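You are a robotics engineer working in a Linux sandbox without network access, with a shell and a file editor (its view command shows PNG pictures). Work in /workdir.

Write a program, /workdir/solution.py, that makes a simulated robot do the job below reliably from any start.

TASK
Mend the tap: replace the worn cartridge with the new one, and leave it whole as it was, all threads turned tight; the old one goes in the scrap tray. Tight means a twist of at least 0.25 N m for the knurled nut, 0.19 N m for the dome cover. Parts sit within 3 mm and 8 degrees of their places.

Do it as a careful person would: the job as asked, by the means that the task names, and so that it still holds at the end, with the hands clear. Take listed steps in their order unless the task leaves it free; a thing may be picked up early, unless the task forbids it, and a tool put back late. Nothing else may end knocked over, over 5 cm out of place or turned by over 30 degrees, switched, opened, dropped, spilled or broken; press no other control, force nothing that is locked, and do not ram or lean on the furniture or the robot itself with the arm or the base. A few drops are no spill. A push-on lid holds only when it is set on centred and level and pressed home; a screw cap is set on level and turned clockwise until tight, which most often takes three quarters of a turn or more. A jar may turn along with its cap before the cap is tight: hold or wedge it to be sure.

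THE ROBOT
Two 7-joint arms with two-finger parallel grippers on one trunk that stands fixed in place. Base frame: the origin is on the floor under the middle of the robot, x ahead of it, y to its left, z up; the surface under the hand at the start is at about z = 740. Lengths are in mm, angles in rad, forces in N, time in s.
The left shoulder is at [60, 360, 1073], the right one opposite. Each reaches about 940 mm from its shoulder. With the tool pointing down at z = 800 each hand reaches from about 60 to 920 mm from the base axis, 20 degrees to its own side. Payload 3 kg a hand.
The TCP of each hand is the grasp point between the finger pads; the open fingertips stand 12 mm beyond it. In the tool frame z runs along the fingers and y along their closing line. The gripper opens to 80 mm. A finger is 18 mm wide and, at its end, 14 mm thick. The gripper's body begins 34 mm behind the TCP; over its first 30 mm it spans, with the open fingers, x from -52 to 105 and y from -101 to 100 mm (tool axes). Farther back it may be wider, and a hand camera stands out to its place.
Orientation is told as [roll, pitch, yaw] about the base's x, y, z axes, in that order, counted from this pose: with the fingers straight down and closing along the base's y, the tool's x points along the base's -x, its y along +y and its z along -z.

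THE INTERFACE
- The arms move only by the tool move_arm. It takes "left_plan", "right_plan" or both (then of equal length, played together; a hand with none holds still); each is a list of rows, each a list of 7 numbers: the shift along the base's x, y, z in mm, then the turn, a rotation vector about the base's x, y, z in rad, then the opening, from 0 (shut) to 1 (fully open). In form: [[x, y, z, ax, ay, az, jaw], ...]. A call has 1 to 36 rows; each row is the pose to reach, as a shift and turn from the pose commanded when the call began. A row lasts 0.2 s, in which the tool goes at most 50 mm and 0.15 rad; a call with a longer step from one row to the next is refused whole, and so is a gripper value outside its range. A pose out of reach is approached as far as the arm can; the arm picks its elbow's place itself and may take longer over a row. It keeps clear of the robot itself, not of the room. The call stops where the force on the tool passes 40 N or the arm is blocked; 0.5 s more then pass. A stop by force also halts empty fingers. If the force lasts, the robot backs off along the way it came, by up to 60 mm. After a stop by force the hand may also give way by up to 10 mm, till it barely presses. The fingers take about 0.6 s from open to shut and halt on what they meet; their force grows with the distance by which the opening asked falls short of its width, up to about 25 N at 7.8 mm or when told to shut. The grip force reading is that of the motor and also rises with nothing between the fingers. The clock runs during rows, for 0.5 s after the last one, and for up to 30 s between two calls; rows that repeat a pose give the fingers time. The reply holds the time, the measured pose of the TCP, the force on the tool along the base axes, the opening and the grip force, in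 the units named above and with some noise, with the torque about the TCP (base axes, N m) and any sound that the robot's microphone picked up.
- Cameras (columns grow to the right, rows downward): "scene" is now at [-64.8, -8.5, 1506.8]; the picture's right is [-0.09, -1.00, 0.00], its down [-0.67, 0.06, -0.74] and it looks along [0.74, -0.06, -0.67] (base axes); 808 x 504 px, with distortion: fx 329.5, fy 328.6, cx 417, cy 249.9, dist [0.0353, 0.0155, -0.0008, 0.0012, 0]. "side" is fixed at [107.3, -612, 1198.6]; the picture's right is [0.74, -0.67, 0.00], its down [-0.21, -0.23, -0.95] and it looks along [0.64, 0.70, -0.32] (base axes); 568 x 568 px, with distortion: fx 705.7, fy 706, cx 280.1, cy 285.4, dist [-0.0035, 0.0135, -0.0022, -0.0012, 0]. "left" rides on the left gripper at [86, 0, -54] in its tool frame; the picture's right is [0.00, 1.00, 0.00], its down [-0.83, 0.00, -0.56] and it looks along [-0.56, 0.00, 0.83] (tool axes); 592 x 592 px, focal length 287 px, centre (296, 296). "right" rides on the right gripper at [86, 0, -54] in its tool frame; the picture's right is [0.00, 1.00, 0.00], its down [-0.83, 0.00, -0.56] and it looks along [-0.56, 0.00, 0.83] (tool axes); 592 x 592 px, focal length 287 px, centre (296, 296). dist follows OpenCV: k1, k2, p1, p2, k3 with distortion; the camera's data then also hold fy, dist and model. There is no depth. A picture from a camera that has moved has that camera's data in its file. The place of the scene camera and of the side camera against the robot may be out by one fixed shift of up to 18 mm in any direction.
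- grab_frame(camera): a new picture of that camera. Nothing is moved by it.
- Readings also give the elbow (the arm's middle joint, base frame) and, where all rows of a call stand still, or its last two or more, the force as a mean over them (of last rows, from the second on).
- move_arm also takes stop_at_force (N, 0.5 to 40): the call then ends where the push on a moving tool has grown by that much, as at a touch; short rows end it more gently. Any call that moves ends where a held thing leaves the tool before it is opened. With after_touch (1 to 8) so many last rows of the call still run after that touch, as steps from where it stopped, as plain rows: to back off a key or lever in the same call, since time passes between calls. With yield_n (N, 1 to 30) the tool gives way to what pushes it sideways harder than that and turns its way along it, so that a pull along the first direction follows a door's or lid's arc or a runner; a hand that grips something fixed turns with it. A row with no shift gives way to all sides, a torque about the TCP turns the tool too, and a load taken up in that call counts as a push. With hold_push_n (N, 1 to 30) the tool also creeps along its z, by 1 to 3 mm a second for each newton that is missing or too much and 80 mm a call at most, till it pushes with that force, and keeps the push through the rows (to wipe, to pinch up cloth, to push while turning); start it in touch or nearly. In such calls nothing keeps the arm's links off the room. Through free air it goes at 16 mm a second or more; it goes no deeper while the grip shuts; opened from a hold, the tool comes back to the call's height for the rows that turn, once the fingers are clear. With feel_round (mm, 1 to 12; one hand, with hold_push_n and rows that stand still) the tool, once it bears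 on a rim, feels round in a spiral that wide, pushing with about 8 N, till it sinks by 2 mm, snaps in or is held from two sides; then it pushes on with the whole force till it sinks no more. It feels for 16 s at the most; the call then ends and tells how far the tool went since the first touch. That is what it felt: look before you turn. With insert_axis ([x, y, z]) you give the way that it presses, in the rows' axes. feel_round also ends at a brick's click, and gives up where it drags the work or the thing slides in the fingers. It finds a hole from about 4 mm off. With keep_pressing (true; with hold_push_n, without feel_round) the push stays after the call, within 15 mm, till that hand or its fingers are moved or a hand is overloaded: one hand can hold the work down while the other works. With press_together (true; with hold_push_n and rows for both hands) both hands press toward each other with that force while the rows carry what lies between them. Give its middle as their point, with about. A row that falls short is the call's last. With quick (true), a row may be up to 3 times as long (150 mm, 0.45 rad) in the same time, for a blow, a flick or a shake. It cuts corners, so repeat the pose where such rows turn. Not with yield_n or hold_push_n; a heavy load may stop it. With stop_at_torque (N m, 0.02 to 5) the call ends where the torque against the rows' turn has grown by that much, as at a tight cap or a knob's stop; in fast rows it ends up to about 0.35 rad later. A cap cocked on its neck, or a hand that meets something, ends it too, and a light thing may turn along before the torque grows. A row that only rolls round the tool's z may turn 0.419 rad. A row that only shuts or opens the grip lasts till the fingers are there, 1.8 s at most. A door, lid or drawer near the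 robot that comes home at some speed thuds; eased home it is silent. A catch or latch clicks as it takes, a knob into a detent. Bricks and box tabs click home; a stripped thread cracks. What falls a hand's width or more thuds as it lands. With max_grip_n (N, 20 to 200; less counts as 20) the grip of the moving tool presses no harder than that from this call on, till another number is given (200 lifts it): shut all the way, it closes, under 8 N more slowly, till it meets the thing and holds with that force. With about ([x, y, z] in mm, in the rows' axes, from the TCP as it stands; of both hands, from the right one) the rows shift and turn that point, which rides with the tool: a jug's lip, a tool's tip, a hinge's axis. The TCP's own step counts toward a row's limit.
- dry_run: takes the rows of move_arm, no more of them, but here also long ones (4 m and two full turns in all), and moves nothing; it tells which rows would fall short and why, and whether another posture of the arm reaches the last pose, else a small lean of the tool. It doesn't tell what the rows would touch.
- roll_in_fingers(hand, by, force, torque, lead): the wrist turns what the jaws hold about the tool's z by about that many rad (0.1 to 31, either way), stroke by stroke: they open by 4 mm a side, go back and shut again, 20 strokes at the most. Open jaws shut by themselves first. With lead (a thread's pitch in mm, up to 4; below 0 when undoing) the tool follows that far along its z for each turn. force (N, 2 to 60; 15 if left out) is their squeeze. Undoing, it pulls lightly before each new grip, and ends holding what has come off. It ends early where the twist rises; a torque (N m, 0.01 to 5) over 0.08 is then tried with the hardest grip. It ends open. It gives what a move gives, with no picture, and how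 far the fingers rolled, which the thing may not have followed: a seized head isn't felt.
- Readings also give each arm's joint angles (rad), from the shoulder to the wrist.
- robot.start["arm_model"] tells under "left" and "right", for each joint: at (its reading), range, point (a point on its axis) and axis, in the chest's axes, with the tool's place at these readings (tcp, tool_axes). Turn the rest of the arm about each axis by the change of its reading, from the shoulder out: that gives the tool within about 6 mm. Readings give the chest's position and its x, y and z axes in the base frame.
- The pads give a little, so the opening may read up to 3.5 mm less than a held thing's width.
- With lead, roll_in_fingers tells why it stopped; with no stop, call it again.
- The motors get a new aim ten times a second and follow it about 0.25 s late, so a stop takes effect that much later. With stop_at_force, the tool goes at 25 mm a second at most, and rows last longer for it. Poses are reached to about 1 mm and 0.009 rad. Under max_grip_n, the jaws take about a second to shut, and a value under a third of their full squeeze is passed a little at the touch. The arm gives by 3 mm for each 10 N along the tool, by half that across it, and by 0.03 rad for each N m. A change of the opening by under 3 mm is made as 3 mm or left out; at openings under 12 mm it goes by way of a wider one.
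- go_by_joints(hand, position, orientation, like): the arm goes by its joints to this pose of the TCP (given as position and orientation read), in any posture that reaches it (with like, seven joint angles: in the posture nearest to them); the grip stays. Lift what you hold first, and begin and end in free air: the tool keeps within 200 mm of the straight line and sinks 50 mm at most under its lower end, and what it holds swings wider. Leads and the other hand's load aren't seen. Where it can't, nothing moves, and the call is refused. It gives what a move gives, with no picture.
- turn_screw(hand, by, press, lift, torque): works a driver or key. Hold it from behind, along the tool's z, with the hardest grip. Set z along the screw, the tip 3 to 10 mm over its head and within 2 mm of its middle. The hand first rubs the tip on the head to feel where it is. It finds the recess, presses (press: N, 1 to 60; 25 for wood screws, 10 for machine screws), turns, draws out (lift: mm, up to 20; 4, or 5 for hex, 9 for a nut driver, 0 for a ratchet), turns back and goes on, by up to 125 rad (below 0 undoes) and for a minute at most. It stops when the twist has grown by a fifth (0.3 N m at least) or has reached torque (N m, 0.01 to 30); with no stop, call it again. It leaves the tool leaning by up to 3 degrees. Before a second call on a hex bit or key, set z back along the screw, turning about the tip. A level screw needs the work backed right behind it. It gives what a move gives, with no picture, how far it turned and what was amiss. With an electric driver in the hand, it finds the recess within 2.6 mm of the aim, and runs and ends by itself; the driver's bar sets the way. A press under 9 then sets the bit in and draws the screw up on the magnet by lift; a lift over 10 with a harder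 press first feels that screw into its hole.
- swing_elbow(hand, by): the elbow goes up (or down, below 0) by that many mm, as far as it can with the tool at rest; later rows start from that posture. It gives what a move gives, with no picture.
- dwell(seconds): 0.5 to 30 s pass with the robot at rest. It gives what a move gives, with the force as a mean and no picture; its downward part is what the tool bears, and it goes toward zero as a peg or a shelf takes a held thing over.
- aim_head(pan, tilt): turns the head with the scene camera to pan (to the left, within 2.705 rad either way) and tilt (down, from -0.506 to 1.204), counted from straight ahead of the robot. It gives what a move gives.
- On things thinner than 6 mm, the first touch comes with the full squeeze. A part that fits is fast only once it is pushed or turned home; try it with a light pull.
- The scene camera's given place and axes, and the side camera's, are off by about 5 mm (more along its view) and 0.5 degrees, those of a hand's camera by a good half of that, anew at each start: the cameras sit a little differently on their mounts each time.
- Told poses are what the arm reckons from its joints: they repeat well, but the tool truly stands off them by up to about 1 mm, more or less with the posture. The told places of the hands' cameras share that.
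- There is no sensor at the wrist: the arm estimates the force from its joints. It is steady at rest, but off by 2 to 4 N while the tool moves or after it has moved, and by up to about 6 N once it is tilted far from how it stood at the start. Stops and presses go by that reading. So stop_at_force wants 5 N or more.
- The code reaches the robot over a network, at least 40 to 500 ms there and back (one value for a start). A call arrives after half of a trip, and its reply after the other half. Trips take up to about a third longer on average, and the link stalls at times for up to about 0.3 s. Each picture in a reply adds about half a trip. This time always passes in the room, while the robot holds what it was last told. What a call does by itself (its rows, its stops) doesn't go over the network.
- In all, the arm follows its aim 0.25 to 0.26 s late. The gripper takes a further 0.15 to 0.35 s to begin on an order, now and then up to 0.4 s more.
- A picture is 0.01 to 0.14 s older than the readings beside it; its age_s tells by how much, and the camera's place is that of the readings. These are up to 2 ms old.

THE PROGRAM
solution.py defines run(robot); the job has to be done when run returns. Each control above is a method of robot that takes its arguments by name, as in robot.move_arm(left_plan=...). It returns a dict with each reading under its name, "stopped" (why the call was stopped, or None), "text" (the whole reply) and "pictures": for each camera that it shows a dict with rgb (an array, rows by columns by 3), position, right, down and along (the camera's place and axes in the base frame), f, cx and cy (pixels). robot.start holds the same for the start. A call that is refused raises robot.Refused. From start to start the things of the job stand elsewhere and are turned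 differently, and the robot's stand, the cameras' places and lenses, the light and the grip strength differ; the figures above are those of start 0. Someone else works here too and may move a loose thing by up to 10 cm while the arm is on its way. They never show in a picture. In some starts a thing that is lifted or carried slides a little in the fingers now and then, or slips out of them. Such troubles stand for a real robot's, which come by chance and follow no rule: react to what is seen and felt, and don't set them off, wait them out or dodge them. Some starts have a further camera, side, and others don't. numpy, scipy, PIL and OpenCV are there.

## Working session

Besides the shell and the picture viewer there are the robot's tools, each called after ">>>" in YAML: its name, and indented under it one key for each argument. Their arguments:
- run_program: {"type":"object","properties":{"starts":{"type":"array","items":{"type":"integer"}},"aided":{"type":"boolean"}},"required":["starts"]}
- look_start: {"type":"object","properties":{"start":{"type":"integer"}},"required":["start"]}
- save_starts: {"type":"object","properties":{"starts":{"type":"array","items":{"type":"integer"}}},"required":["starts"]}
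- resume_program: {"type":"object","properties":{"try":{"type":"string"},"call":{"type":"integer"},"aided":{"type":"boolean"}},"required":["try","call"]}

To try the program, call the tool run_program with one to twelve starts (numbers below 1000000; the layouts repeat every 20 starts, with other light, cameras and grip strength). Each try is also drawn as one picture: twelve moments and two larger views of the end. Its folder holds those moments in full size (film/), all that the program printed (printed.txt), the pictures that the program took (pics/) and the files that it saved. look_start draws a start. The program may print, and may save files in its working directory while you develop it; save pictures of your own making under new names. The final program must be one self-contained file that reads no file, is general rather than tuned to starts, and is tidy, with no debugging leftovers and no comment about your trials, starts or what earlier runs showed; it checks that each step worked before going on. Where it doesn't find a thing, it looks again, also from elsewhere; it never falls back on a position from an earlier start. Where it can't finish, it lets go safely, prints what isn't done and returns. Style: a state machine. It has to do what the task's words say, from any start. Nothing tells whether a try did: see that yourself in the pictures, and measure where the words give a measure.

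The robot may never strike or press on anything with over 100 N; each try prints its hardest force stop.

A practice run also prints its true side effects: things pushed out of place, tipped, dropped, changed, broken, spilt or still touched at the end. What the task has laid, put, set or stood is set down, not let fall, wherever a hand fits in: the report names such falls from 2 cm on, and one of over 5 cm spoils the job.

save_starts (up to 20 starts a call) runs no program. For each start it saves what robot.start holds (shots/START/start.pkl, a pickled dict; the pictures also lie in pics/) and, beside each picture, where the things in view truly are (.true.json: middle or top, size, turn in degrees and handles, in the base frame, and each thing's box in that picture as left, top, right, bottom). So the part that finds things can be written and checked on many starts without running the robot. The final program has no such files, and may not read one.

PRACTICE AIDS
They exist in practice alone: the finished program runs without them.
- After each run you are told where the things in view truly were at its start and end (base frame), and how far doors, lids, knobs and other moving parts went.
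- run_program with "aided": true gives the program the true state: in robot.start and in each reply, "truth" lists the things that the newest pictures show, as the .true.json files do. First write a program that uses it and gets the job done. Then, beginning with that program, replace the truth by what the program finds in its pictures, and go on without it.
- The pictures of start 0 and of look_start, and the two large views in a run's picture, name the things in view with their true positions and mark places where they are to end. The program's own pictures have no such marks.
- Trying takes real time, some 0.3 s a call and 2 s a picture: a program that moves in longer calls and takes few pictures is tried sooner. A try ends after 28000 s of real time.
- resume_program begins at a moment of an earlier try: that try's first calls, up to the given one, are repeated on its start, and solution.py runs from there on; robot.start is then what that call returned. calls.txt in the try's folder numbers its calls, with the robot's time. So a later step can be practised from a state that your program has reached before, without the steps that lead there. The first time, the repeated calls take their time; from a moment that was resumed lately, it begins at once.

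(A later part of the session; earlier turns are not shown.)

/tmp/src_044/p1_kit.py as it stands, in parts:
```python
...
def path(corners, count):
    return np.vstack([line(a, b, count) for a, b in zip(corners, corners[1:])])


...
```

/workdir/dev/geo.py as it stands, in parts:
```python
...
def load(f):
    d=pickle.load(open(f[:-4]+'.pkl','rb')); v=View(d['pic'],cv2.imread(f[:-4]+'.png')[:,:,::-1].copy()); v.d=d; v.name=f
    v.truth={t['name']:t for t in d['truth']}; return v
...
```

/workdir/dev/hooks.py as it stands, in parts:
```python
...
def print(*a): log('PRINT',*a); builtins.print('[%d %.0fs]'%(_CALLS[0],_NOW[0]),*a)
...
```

```bash
cd /workdir && ls runs/045_start88/pics/*.png | tail -22; sed -n 505,554p runs/045_start88/calls.txt | tr '\n' ';'; sed -n 770,1000p solution.py
```

```text
runs/045_start88/pics/325_left.png
runs/045_start88/pics/329_left.png
runs/045_start88/pics/332_left.png
runs/045_start88/pics/344_left.png
runs/045_start88/pics/347_left.png
runs/045_start88/pics/351_left.png
runs/045_start88/pics/358_left.png
runs/045_start88/pics/363_left.png
runs/045_start88/pics/366_left.png
runs/045_start88/pics/465_left.png
runs/045_start88/pics/468_left.png
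runs/045_start88/pics/472_left.png
runs/045_start88/pics/477_left.png
runs/045_start88/pics/481_left.png
runs/045_start88/pics/484_left.png
runs/045_start88/pics/560_left.png
runs/045_start88/pics/563_left.png
runs/045_start88/pics/567_left.png
runs/045_start88/pics/572_left.png
runs/045_start88/pics/577_left.png
runs/045_start88/pics/580_left.png
runs/045_start88/pics/604_left.png
505 749.4 s move_arm;506 751.2 s move_arm;507 752.7 s move_arm;508 752.9 s dry_run;509 754.0 s move_arm;510 754.1 s grab_frame;511 754.6 s dry_run;512 756.6 s move_arm;513 756.8 s grab_frame;514 757.2 s dry_run;515 759.3 s move_arm;516 761.1 s move_arm;517 761.3 s grab_frame;518 762.3 s move_arm;519 765.1 s move_arm;520 766.8 s move_arm;521 768.0 s move_arm;522 768.1 s grab_frame;523 768.5 s dry_run;524 770.6 s move_arm;525 773.0 s move_arm;526 773.1 s grab_frame;527 774.6 s move_arm;528 775.6 s move_arm;529 775.8 s grab_frame;530 777.4 s move_arm;531 778.2 s move_arm;532 779.0 s move_arm;533 779.9 s move_arm;534 782.0 s move_arm;535 783.0 s move_arm;536 783.9 s move_arm;537 787.0 s move_arm;538 788.5 s move_arm;539 789.6 s move_arm;540 790.8 s move_arm;541 792.3 s move_arm;542 793.6 s move_arm;543 794.8 s move_arm;544 796.0 s move_arm;545 797.3 s move_arm;546 798.5 s move_arm;547 799.7 s move_arm;548 801.0 s move_arm;549 802.4 s move_arm;550 803.2 s move_arm;551 803.5 s dry_run;552 804.5 s move_arm;553 804.6 s grab_frame;554 809.9 s move_arm;
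def hand_depth(axes, opening):
    """How far the lowest point of a hand with these axes lies under its TCP."""
    down = -axes[2]
    down[1] = abs(down[1])
    return float((hand_boxes(opening) * down).max(1).sum(1).max())


def clearance(obstacles, hand, opening):
    """The least gap between a hand at this pose and a cloud of points."""
    local = hand.inward(obstacles)
    local[:, 1] = abs(local[:, 1])
    return float(min(np.linalg.norm(local - np.clip(local, low, high), axis=1).min(initial=100)
                     for low, high in hand_boxes(opening)))


@dataclass(eq=False)
class Stance:
    """A pose of the hand, by its TCP and its angles."""
    point: np.ndarray
    yaw: float
    lean: float = 0.0
    cant: float = 0.0

    @classmethod
    def of(cls, pose):
        return cls(pose.position, *hand_angles(pose.axes))

    @property
    def axes(self):
        return hand_axes(self.yaw, self.lean, self.cant)

    @property
    def way_out(self):
        """The steepest way up along which the fingers slide past what is between them."""
        closing = self.axes[:, 1]
        return unit(UP - closing[2] * closing)


class Arm:
    """One arm with its camera.  It keeps track of the pose that was last commanded."""

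    def __init__(self, robot, side):
        self.robot, self.side, self.reply = robot, side, robot.start
        model = robot.start['arm_model'][side]
        self.shoulder = (np.array(robot.start['chest position'])
                         + np.array(model['point'][0]) @ np.array(robot.start['chest axes']))
        low, high = model['range'][-1]
        self.wrist_middle = np.sign(model['axis'][-1][2]) * (low + high) / 2
        self.wrist_play = (high - low) / 2 - 0.25
        self.opening_asked = FULL_OPENING
        self.lean = self.cant = 0.0
        self.mount, self.board_tint, self.calibrated = np.zeros(6), np.zeros(2), False
        self.outer_side = np.sign(self.shoulder[1])
        self.easy_posture = self.reading('joint angles')
        self.adopt_pose()

    def reading(self, name):
        return np.array(self.reply[f'{self.side}_{name}'], float)

    @property
    def pose(self):
        return Pose(self.reading('position'), Rotation.from_euler('xyz', self.reading('orientation')).as_matrix())

    @property
    def opening(self):
        return float(self.reading('opening'))

    @property
    def push(self):
        """The upward force on the tool."""
        return float(self.reading('force')[2])

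    @property
    def twist(self):
        return float(self.reading('moment')[2])

    @property
    def upper_arm_roll(self):
        return abs(self.reading('joint angles')[2])

    def heard(self, *sounds):
        return any(f'heard: {sound}' in self.reply['text'] for sound in sounds)

    def adopt_pose(self):
        self.aim = self.pose
        self.yaw = self.wrist_yaw(hand_angles(self.aim.axes)[0], self.aim.position)

    def easy_yaw(self, point):
        """The yaw in the middle of what the wrist allows over this point."""
        return np.arctan2(*(point - self.shoulder)[1::-1]) + self.wrist_middle

    def wrist_yaw(self, yaw, point):
        middle = self.easy_yaw(point)
        return middle + wrapped(yaw - middle)

    def stretch(self, point):
        return apart(point, self.shoulder)

    def rows(self, poses):
        rows, last = [], np.zeros(3)
        for pose in poses:
            turn = Rotation.from_matrix(pose.axes @ self.aim.axes.T).as_rotvec()
            if np.linalg.norm(turn - last) > np.pi:     # past a half turn it has to go on the same way round
                turn -= 2 * np.pi * unit(turn)
            rows.append(np.r_[pose.position - self.aim.position, turn, self.opening_asked / FULL_OPENING].tolist())
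            last = turn
        return rows

    def way(self, to, angles, step, turn):
        """The poses on the straight way to a point and to these angles of the hand, and each one's turn."""
        first = np.array([self.yaw, self.lean, self.cant])
        astray = Rotation.from_matrix(hand_axes(*first).T @ self.aim.axes).as_rotvec()
        angle = abs(angles - first).sum() + np.linalg.norm(astray)
        count = int(max(1, np.ceil(np.linalg.norm(to - self.aim.position) / step), np.ceil(angle / turn - 0.05)))
        return [Pose(self.aim.position + share * (to - self.aim.position),
                     hand_axes(*(first + share * (angles - first)))
                     @ Rotation.from_rotvec((1 - share) * astray).as_matrix())
                for share in np.arange(1, count + 1) / count], angle / count

    def can_reach(self, stance, via_height):
        """Whether the hand can come down on a stance from that height."""
        point, yaw = stance.point, stance.yaw
        if abs(yaw - self.easy_yaw(point)) > self.wrist_play or self.stretch(point) > EASY_REACH + 20:
            return False
        poses = self.way(at_height(point, via_height), np.array([yaw, 0.0, 0.0]), 400, 1.0)[0]
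        poses += [Pose(poses[-1].position, stance.axes), Pose(point, stance.axes)]
        return 'every row is in reach' in self.robot.dry_run(**{f'{self.side}_plan': self.rows(poses)})['text']

    def move(self, to=None, yaw=None, lean=None, cant=None, opening=None, step=35.0, turn=0.12, rest=0, **options):
        """Go straight to a pose; what is left out stays.  Returns why the move was stopped, or None."""
        to = self.aim.position if to is None else np.array(to, float)
        angles = np.array([old if new is None else new
                           for old, new in ((self.yaw, yaw), (self.lean, lean), (self.cant, cant))])
        if opening is not None:
            self.opening_asked = float(np.clip(opening, 0, FULL_OPENING))
        poses, turn = self.way(to, angles, step, turn)
        poses += poses[-1:] * rest
        self.yaw, self.lean, self.cant = angles
        per_call = int(min(36, 3.0 / max(turn, 0.01)))
        for first in range(0, len(poses), per_call):
            batch = poses[first:first + per_call]
            self.reply = self.robot.move_arm(**{f'{self.side}_plan': self.rows(batch)}, **options)
            self.aim = batch[-1]
            if self.reply['stopped']:
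                self.adopt_pose()
                if 'left the tool' in self.reply['stopped']:
                    raise Slip(f'a part has slipped out of the {self.side} hand')
                return self.reply['stopped']
        return None

    def shift(self, dz, **options):
        return self.move(self.aim.position + dz * UP, **options)

    def go(self, to=None, yaw=None, **options):
        """Move through free air, and check that the hand got there."""
        to = self.aim.position if to is None else to
        yaw = self.yaw if yaw is None else yaw
        for allowed in (1.5, 4.0, 4.0):
            if self.move(to, yaw, **options):
                break
            if np.linalg.norm(self.pose.position - to) < allowed:
                return
            self.adopt_pose()
        raise Trouble(f'the {self.side} hand did not get where it should')

    def set_fingers(self, opening, **options):
        self.move(opening=opening, rest=1, **options)

    def feel_in(self, radius):
        """Feel round under a light push till the held part sinks in."""
        self.reply = self.robot.move_arm(**{f'{self.side}_plan': self.rows([self.aim] * 4)},
                                         hold_push_n=8, feel_round=radius)
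        self.adopt_pose()

    def untwist(self):
        """Take an easy posture with the hand where it is."""
        with suppress(self.robot.Refused):
            self.reply = self.robot.go_by_joints(
                hand=self.side, position=self.reading('position').tolist(),
                orientation=self.reading('orientation').tolist(), like=self.easy_posture.tolist())
        self.adopt_pose()

    def look(self):
        picture = self.robot.grab_frame(camera=self.side)['pictures'][self.side]
        return View(picture, True, self.mount, self.board_tint)


# ------------------------------------------------------------------- the job

class State(Enum):
    FIND_TAP = auto()
    MEASURE = auto()
    FIND_KIT = auto()
    CHOOSE = auto()
    TAKE_OFF = auto()
    HAND_OVER = auto()
    PUT_DOWN = auto()
    CHECK_PLACE = auto()
    PICK_UP = auto()
    DRAG = auto()
    SEAT = auto()
    FASTEN = auto()
    RECOVER = auto()
    GIVE_UP = auto()
    WITHDRAW = auto()
    END = auto()


MENDED = [NEW, NUT, DOME, LEVER]
TRAVEL_HEIGHT = 200.0       # of the TCP above the board: the fingers clear the lever
MOST_LEAN = 0.85            # of a hand that works on the board
MEETING_PLACES = lattice((130,), (-120, 120), (235,))       # for two hands, in the tap's frame
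TOPPLED = pitched(np.pi / 2)        # the attitude that a fallen part is taken to have till it is seen
DRAG_LENGTH = 36.0
STROKE = 2.4                # one turn of the wrist on a thread
TWIST_MARGIN = 1.4          # a measured twist counts from so many times what is asked for
END_TWIST = 0.6             # is only met at the very end of a thread, N m
FAILURES_ALLOWED = 5        # of one step with one part
STEPS_ALLOWED = 150


class Job:
    def __init__(self, robot):
        self.robot = robot
        self.arms = [Arm(robot, 'left'), Arm(robot, 'right')]
        self.board = TABLE_HEIGHT + BOARD_THICKNESS
        self.measured = False                       # the board's height has been felt
        self.tap = self.tray = None
        self.stack = [WORN, NUT, DOME, LEVER]       # what is on the tap, from the bottom up
```

```bash
cd /workdir && python - <<'EOF'
from PIL import Image
fs=['484','560','577','580','604','572']
W=Image.new('RGB',(592*3,592*2))
for i,f in enumerate(fs):
    W.paste(Image.open(f'runs/045_start88/pics/{f}_left.png'),((i%3)*592,(i//3)*592))
W.save('/tmp/m88.png')
EOF
grep -h "SINK" runs/0{25,27,28,41}_*/log.txt | awk '{print $4}' | sort | uniq -c; grep -n "ERR" runs/041_start2/log.txt | tail -22 | cut -c1-220
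```

```text
      2 False
    140 True
320: 283  421.7 HELD new cartridge True [-0.1 -0.  -0.7] tilt 0.7 | [509.6 -58.7 762.9] yaw -60.5 tilt 0.4 ERR [ 0.4 -1.  -0.1] -0.5 truetilt 0
337: 296  440.2 LOCATE new cartridge [509.3 -59.  752.2] yaw -60.7 tilt 0.0 ERR [ 0.1 -0.3  0.2] -0.7 truetilt 0
342: 299  441.5 LOCATE new cartridge [509.3 -58.8 752.3] yaw -60.7 tilt 0.0 ERR [ 0.  -0.1  0.3] -0.7 truetilt 0
352: 308  451.2 HELD new cartridge True [ 0.5  0.1 -0.1] tilt 0.7 | [509.7 -59.3 763.3] yaw -60.7 tilt 0.4 ERR [ 0.4 -1.6  0.3] -0.7 truetilt 0
357: 312  458.0 TAP [640.9 143.9 752.1] yaw 179.9 tilt 0.0 ERR [-0.1 -1.1  0.1] -0.1 truetilt 0 [0.8, 0.83]
361: 315  460.3 HELD new cartridge True [-1.1  0.3 -0.6] tilt 1.2 | [643.4 144.1 875.2] yaw -179.9 tilt 1.4 ERR [-0.1 -0.9 -0.8] 0.1 truetilt 0
371: 323  472.9 TAP [641.3 143.7 752.1] yaw 179.9 tilt 0.0 ERR [ 0.3 -1.3  0.1] -0.1 truetilt 0 [0.82, 0.92]
376: 326  475.3 LOCATE knurled nut [621.1 383.5 752.2] yaw 0.0 tilt 0.0 ERR [ 0.1 -0.5  0.2] 152.0 truetilt 0
386: 335  486.2 HELD knurled nut True [0.  0.5 0.8] tilt 0.2 | [622.2 384.  764.2] yaw -0.0 tilt 0.2 ERR [0.2 0.  0.2] 152.0 truetilt 0
392: 340  495.0 TAP [641.2 143.9 752.1] yaw 179.9 tilt 0.0 ERR [ 0.2 -1.1  0.1] -0.1 truetilt 0 [0.78, 0.58]
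396: 343  499.2 HELD knurled nut True [ 1.1 -0.1  0.1] tilt 0.3 | [642.2 143.5 908.9] yaw 106.6 tilt 0.1 ERR [ 0.2 -0.5 -0.1] 151.6 truetilt 0
466: 400  588.6 TAP [641.5 143.2 752.1] yaw 179.7 tilt 0.0 ERR [ 0.5 -1.8  0.1] -0.3 truetilt 0 [0.79, 0.67]
471: 403  590.4 LOCATE dome cover [640.8 285.9 752. ] yaw 0.0 tilt 0.0 ERR [ 0.8 -1.1 -0. ] 74.0 truetilt 0
481: 412  601.9 HELD dome cover True [-0.2  0.3  0.7] tilt 0.3 | [640.9 286.4 764.4] yaw 0.1 tilt 0.1 ERR [-0.1 -0.6  0.4] 74.1 truetilt 0
486: 416  609.2 TAP [641.4 143.5 752.1] yaw 179.8 tilt 0.0 ERR [ 0.4 -1.5  0.1] -0.2 truetilt 0 [0.73, 0.67]
490: 419  613.5 HELD dome cover True [ 0.2 -0.7  0.7] tilt 0.4 | [641.1 142.8 909.5] yaw 72.1 tilt 0.4 ERR [ 0.1 -1.2  0.5] 74.1 truetilt 0
543: 462  679.8 TAP [642.2 143.  752.1] yaw 179.4 tilt 0.0 ERR [ 0.2 -2.   0.1] -0.6 truetilt 0 [0.79, 0.67]
548: 465  682.2 LOCATE lever [519.8 365.  752. ] yaw -39.5 tilt 0.0 ERR [-0.1 -0.2 -0. ] 0.5 truetilt 0
558: 474  693.0 HELD lever True [-0.1 -0.  -0.7] tilt 0.2 | [520.  364.5 763.9] yaw -39.5 tilt 0.2 ERR [ 0.1 -0.8 -0.1] 0.5 truetilt 0
563: 478  700.2 TAP [641.8 143.2 752.1] yaw 179.5 tilt 0.0 ERR [-0.2 -1.8  0.1] -0.5 truetilt 0 [0.82, 0.92]
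567: 481  702.5 HELD lever True [-1.3  0.7 -0.7] tilt 0.3 | [643.4 142.5 911.1] yaw 179.5 tilt 0.4 ERR [ 0.1 -0.8  0.1] 0.5 truetilt 0
589: 501  725.6 TAP [641.7 143.1 752.1] yaw 179.6 tilt 0.0 ERR [-0.3 -0.9  0.1] -0.4 truetilt 0 [0.76, 0.92]
```

View /tmp/m88.png

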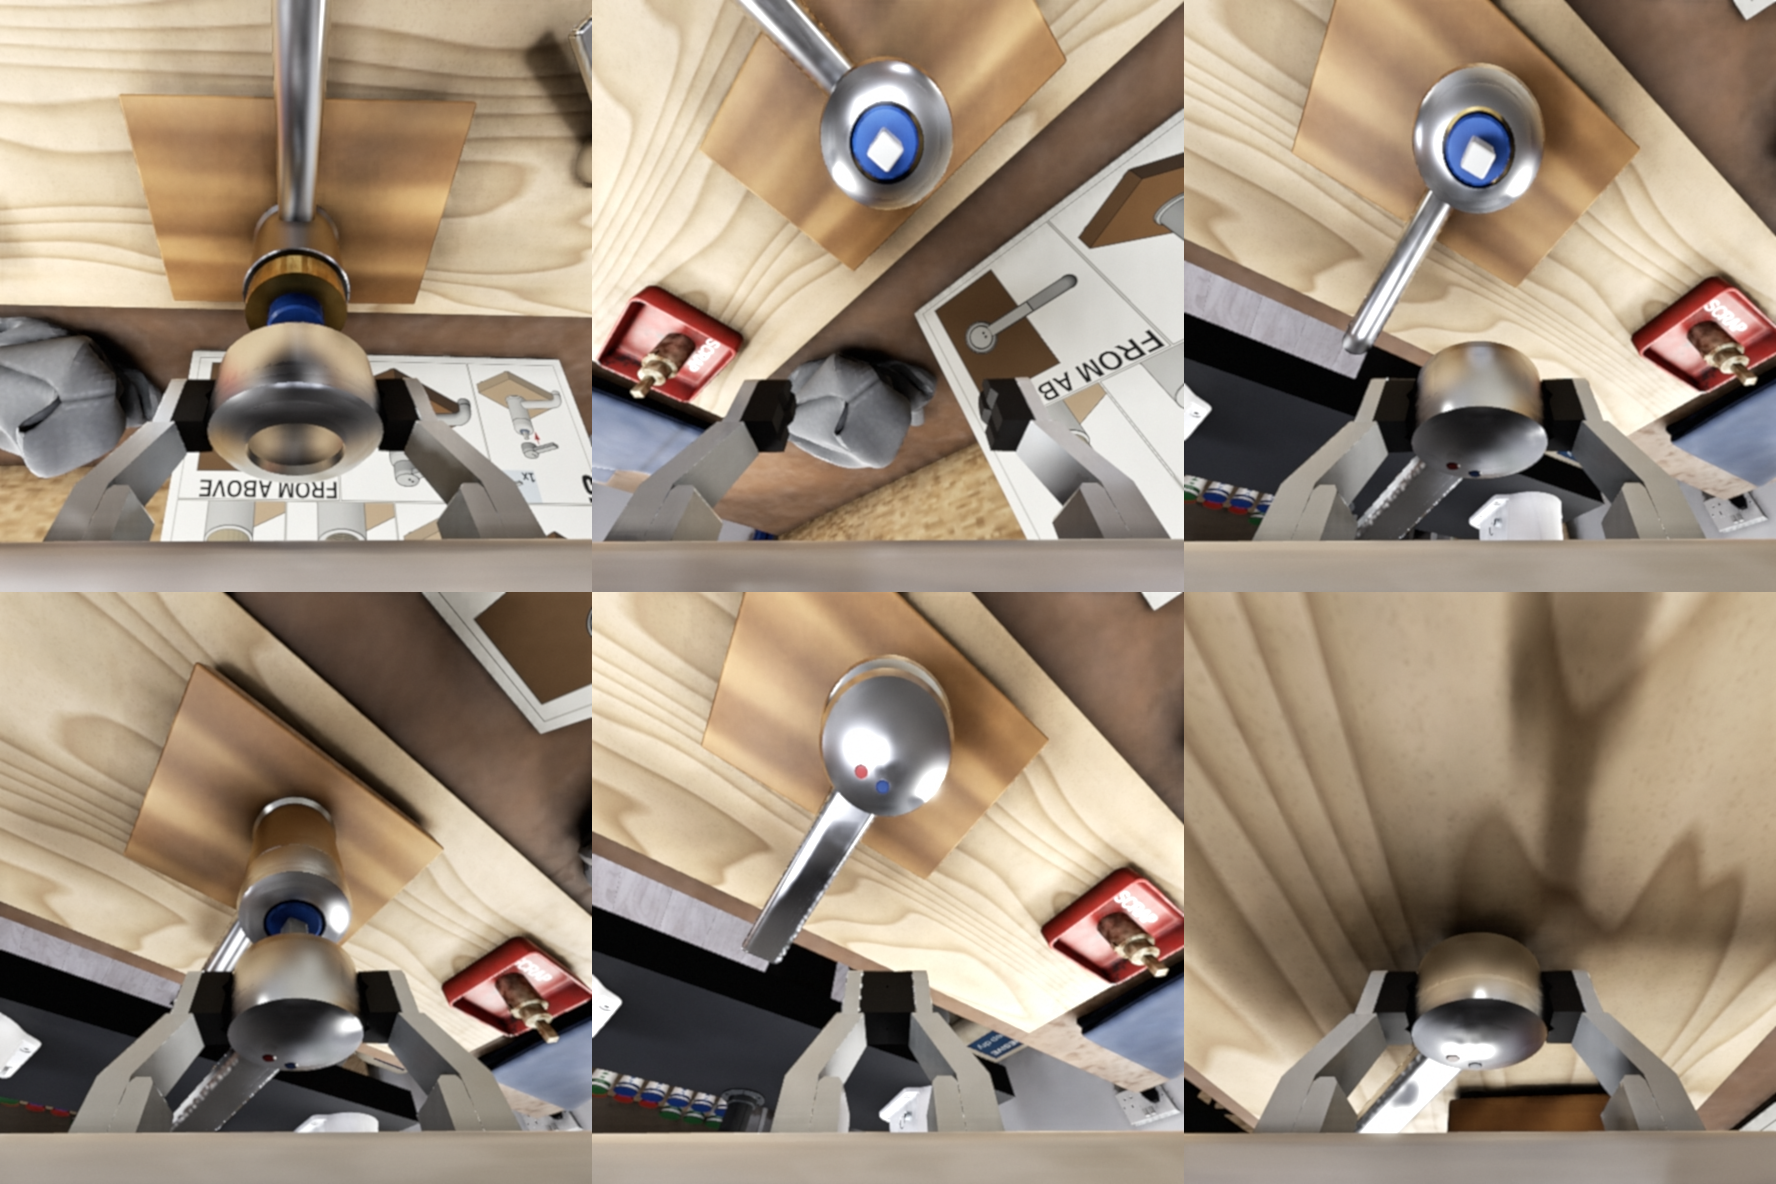

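```bash
cd /workdir && python - <<'EOF'
import glob,pickle,os,re
import numpy as np
for d in sorted(glob.glob('runs/0*')):
    if not os.path.exists(d+'/log.txt'): continue
    L=open(d+'/log.txt').read()
    if 'heard: snap' not in L: continue
    out=[];lev=None
    for f in sorted(glob.glob(d+'/m*.pkl'),key=lambda f:int(re.findall(r'm(\d+)',f)[-1])):
        try: m=pickle.load(open(f,'rb'))
        except Exception as e: continue
        T={t['name']:t for t in m.get('truth') or []}
        if 'new cartridge' in T and 'old mixer tap' in T and 'new cartridge' in m['stack']:
            out.append((len(m['stack']),int(T['new cartridge']['yaw']-T['old mixer tap']['yaw'])))
        if 'mixer lever' in T: lev=T['mixer lever']['centre'][2]
    u=[]
    for o in out:
        if not u or u[-1]!=o: u.append(o)
    sn=[l for l in L.split('\n') if 'heard: snap' in l][0]
    print(d[5:],u,lev,re.findall(r'F (\[.*?\])',sn),re.findall(r'-> (\[.*?\])',sn))
EOF
```

```text
015_start7 [(1, 1), (2, 1), (3, 0), (4, 0)] 902.0 ['[-4.6, 2.5, 22.4]'] ['[645.6, 196.7, 923.8]']
017_start2 [(1, -2), (2, -2), (3, -2), (4, -2)] 902.0 ['[-3.1, 2.6, 19.0]'] ['[642.5, 143.6, 924.1]']
017_start3 [(1, 0), (2, 0), (3, 1), (4, 1)] 902.0 ['[-5.0, 4.5, 23.2]'] ['[642.8, 92.9, 924.0]']
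017_start4 [(1, 0), (2, 0), (3, 0), (4, 0)] 902.0 ['[-6.4, 5.0, 27.0]'] ['[588.8, 97.8, 924.2]']
017_start8 [(1, 0), (2, 0), (3, 0), (4, 0)] 902.0 ['[-7.2, 2.5, 23.3]'] ['[593.0, 144.5, 924.2]']
019_start0 [(1, 2), (2, 1), (3, 2), (4, 2)] 902.0 ['[-3.8, -0.9, 19.8]'] ['[691.1, 92.8, 924.1]']
019_start1 [(1, -1), (2, -1), (3, -1), (4, -1)] 902.0 ['[-10.9, 3.6, 25.7]'] ['[692.4, 43.7, 923.8]']
019_start10 [(1, -1), (2, -1), (3, -1), (4, -1)] 902.0 ['[-12.1, 3.3, 34.2]'] ['[643.3, 246.3, 923.5]']
019_start11 [(1, 0), (2, 0), (3, 0), (4, 0)] 902.0 ['[-7.7, 4.6, 31.7]'] ['[592.1, 194.9, 923.9]']
019_start13 [(1, 7), (2, 7), (3, 6), (4, 6)] 903.0 ['[-7.9, 4.6, 24.5]'] ['[643.5, 47.0, 924.1]']
019_start15 [(1, 0), (2, 0), (3, 0), (4, 0)] 902.0 ['[-6.9, 2.8, 23.1]'] ['[642.6, 46.6, 924.1]']
019_start19 [(1, 4), (2, 4), (3, 4), (4, 4)] 902.0 ['[-9.0, 6.3, 23.4]'] ['[688.8, 94.8, 923.9]']
019_start6 [(1, 0), (2, 0), (3, 0), (4, 0)] 902.0 ['[-7.6, 4.9, 22.0]'] ['[592.4, 244.1, 924.7]']
019_start7 [(1, 0), (2, 0), (3, 0), (4, 0)] 902.0 ['[-4.4, 3.4, 26.5]'] ['[643.2, 196.9, 924.2]']
019_start9 [(1, 3), (2, 3), (3, 3), (4, 3)] 902.0 ['[-3.5, 1.8, 20.4]'] ['[690.6, 94.1, 923.7]']
025_start0 [(1, 0), (2, 0), (3, 0), (4, 0)] 902.0 ['[-7.5, 4.7, 23.5]'] ['[691.0, 93.3, 923.7]']
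025_start1 [(1, -1), (2, -1), (3, 0), (4, 0)] 902.0 ['[-8.6, 5.3, 23.4]'] ['[692.9, 41.6, 923.8]']
025_start12 [(1, 0), (2, 0), (3, 0), (4, 0)] 902.0 ['[-6.9, 1.0, 21.9]'] ['[641.8, 194.9, 923.6]']
025_start13 [(1, 0), (2, 1), (3, 1), (4, 1)] 902.0 ['[-9.0, 5.4, 21.4]'] ['[643.6, 45.2, 923.9]']
025_start16 [(1, 1), (2, 0), (3, 0), (4, 0)] 902.0 ['[-7.5, 5.0, 19.8]'] ['[541.4, 95.9, 924.0]']
025_start3 [(1, -1), (2, 0), (3, -1), (4, -1)] 902.0 ['[-9.8, 4.5, 26.0]'] ['[642.6, 93.0, 924.1]']
027_start10 [(1, 0), (2, 0), (3, 0), (4, 0)] 902.0 ['[-11.6, 3.2, 28.3]'] ['[642.8, 245.3, 923.7]']
027_start12 [(1, 1), (2, 1), (3, 1), (4, 1)] 902.0 ['[-7.1, 4.5, 20.5]'] ['[642.5, 194.7, 923.6]']
027_start14 [(1, 0), (2, -1), (3, 0), (4, 0)] 902.0 ['[-6.6, -0.4, 20.3]'] ['[690.8, 247.0, 924.1]']
027_start16 [(1, 0), (2, 0), (3, 1), (4, 1)] 902.0 ['[-4.9, 5.2, 17.8]'] ['[542.7, 95.6, 923.9]']
027_start18 [(1, 0), (2, 0), (3, 0), (4, 0)] 902.0 ['[-8.4, 4.6, 22.6]'] ['[690.7, 196.9, 923.8]']
027_start4 [(1, 0), (2, 1), (3, 0), (4, 0)] 902.0 ['[-4.4, 3.7, 24.6]'] ['[588.5, 98.5, 924.5]']
027_start7 [(1, 0), (2, 0), (3, 0), (4, 0)] 902.0 ['[-7.3, 2.9, 26.8]'] ['[643.5, 195.7, 924.2]']
027_start9 [(1, 0), (2, 0), (3, -1), (4, -1)] 902.0 ['[-6.0, 2.4, 19.8]'] ['[690.9, 93.7, 923.8]']
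028_start0 [(1, 0), (2, 0), (3, 0), (4, 0)] 902.0 ['[-7.2, 4.1, 18.8]'] ['[690.9, 94.0, 923.8]']
028_start11 [(1, 0), (2, -1), (3, -1), (4, -1)] 902.0 ['[-10.6, 4.2, 26.3]'] ['[592.7, 194.5, 923.8]']
028_start15 [(1, 0), (2, -1), (3, 0), (4, 0)] 902.0 ['[-3.6, 4.6, 25.5]'] ['[640.5, 47.0, 924.1]']
028_start17 [(1, -1), (2, 0), (3, 0), (4, 0)] 902.0 ['[-5.6, 3.2, 21.4]'] ['[688.3, 246.9, 923.7]']
028_start18 [(1, 5), (2, 3), (3, 3), (4, 3)] 902.0 ['[-5.5, 3.3, 19.7]'] ['[690.6, 198.4, 924.0]']
028_start19 [(1, 0), (2, 0), (3, 0), (4, 0)] 902.0 ['[-7.6, 4.6, 19.2]'] ['[689.1, 92.0, 923.9]']
028_start5 [(1, 4), (2, 3), (3, 3), (4, 3)] 902.0 ['[-7.1, 3.6, 19.3]'] ['[689.6, 96.3, 924.3]']
028_start6 [(1, 0), (2, 0), (3, -1), (4, -1)] 902.0 ['[-8.7, 3.6, 25.7]'] ['[593.9, 242.6, 924.7]']
041_start10 [(1, 0), (2, 0), (3, -1), (4, -1)] 902.0 ['[-9.2, 2.9, 25.9]'] ['[642.4, 245.8, 923.6]']
041_start12 [(1, 0), (2, 0), (3, 0), (4, 0)] 902.0 ['[-6.8, 2.1, 18.5]'] ['[643.5, 194.7, 923.9]']
041_start13 [(1, 0), (2, 0), (3, 0), (4, 0)] 902.0 ['[-9.7, 7.2, 21.3]'] ['[642.6, 45.5, 923.8]']
041_start14 [(1, 0), (2, 1), (1, 0), (2, 0), (3, 0), (4, 0)] 902.0 ['[-7.4, 1.9, 19.9]'] ['[691.6, 247.7, 924.0]']
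041_start16 [(1, 0), (2, 0), (3, 0), (4, 0)] 902.0 ['[-3.4, 2.9, 17.8]'] ['[542.2, 94.1, 924.2]']
041_start2 [(1, 0), (2, 0), (3, -1), (4, -1)] 902.0 ['[-5.6, 1.8, 19.1]'] ['[642.1, 143.1, 923.7]']
041_start3 [(1, 0), (2, 0), (3, 0), (4, 0)] 902.0 ['[-13.1, 6.0, 24.9]'] ['[641.6, 94.2, 923.9]']
041_start4 [(1, -2), (2, -2), (3, -2), (4, -2)] 902.0 ['[-6.8, 5.7, 31.9]'] ['[588.7, 96.1, 924.5]']
041_start7 [(1, 0), (2, 0), (3, 0), (4, 0)] 902.0 ['[-4.2, 3.2, 24.6]'] ['[643.2, 194.2, 923.8]']
041_start8 [(1, 0), (2, 0), (3, 0), (4, 0)] 902.0 ['[-6.0, 2.3, 23.4]'] ['[592.6, 145.9, 924.2]']
041_start9 [(1, 0), (2, 0), (3, 0), (4, 0)] 902.0 ['[-7.3, 2.8, 22.4]'] ['[690.7, 94.0, 924.0]']
```

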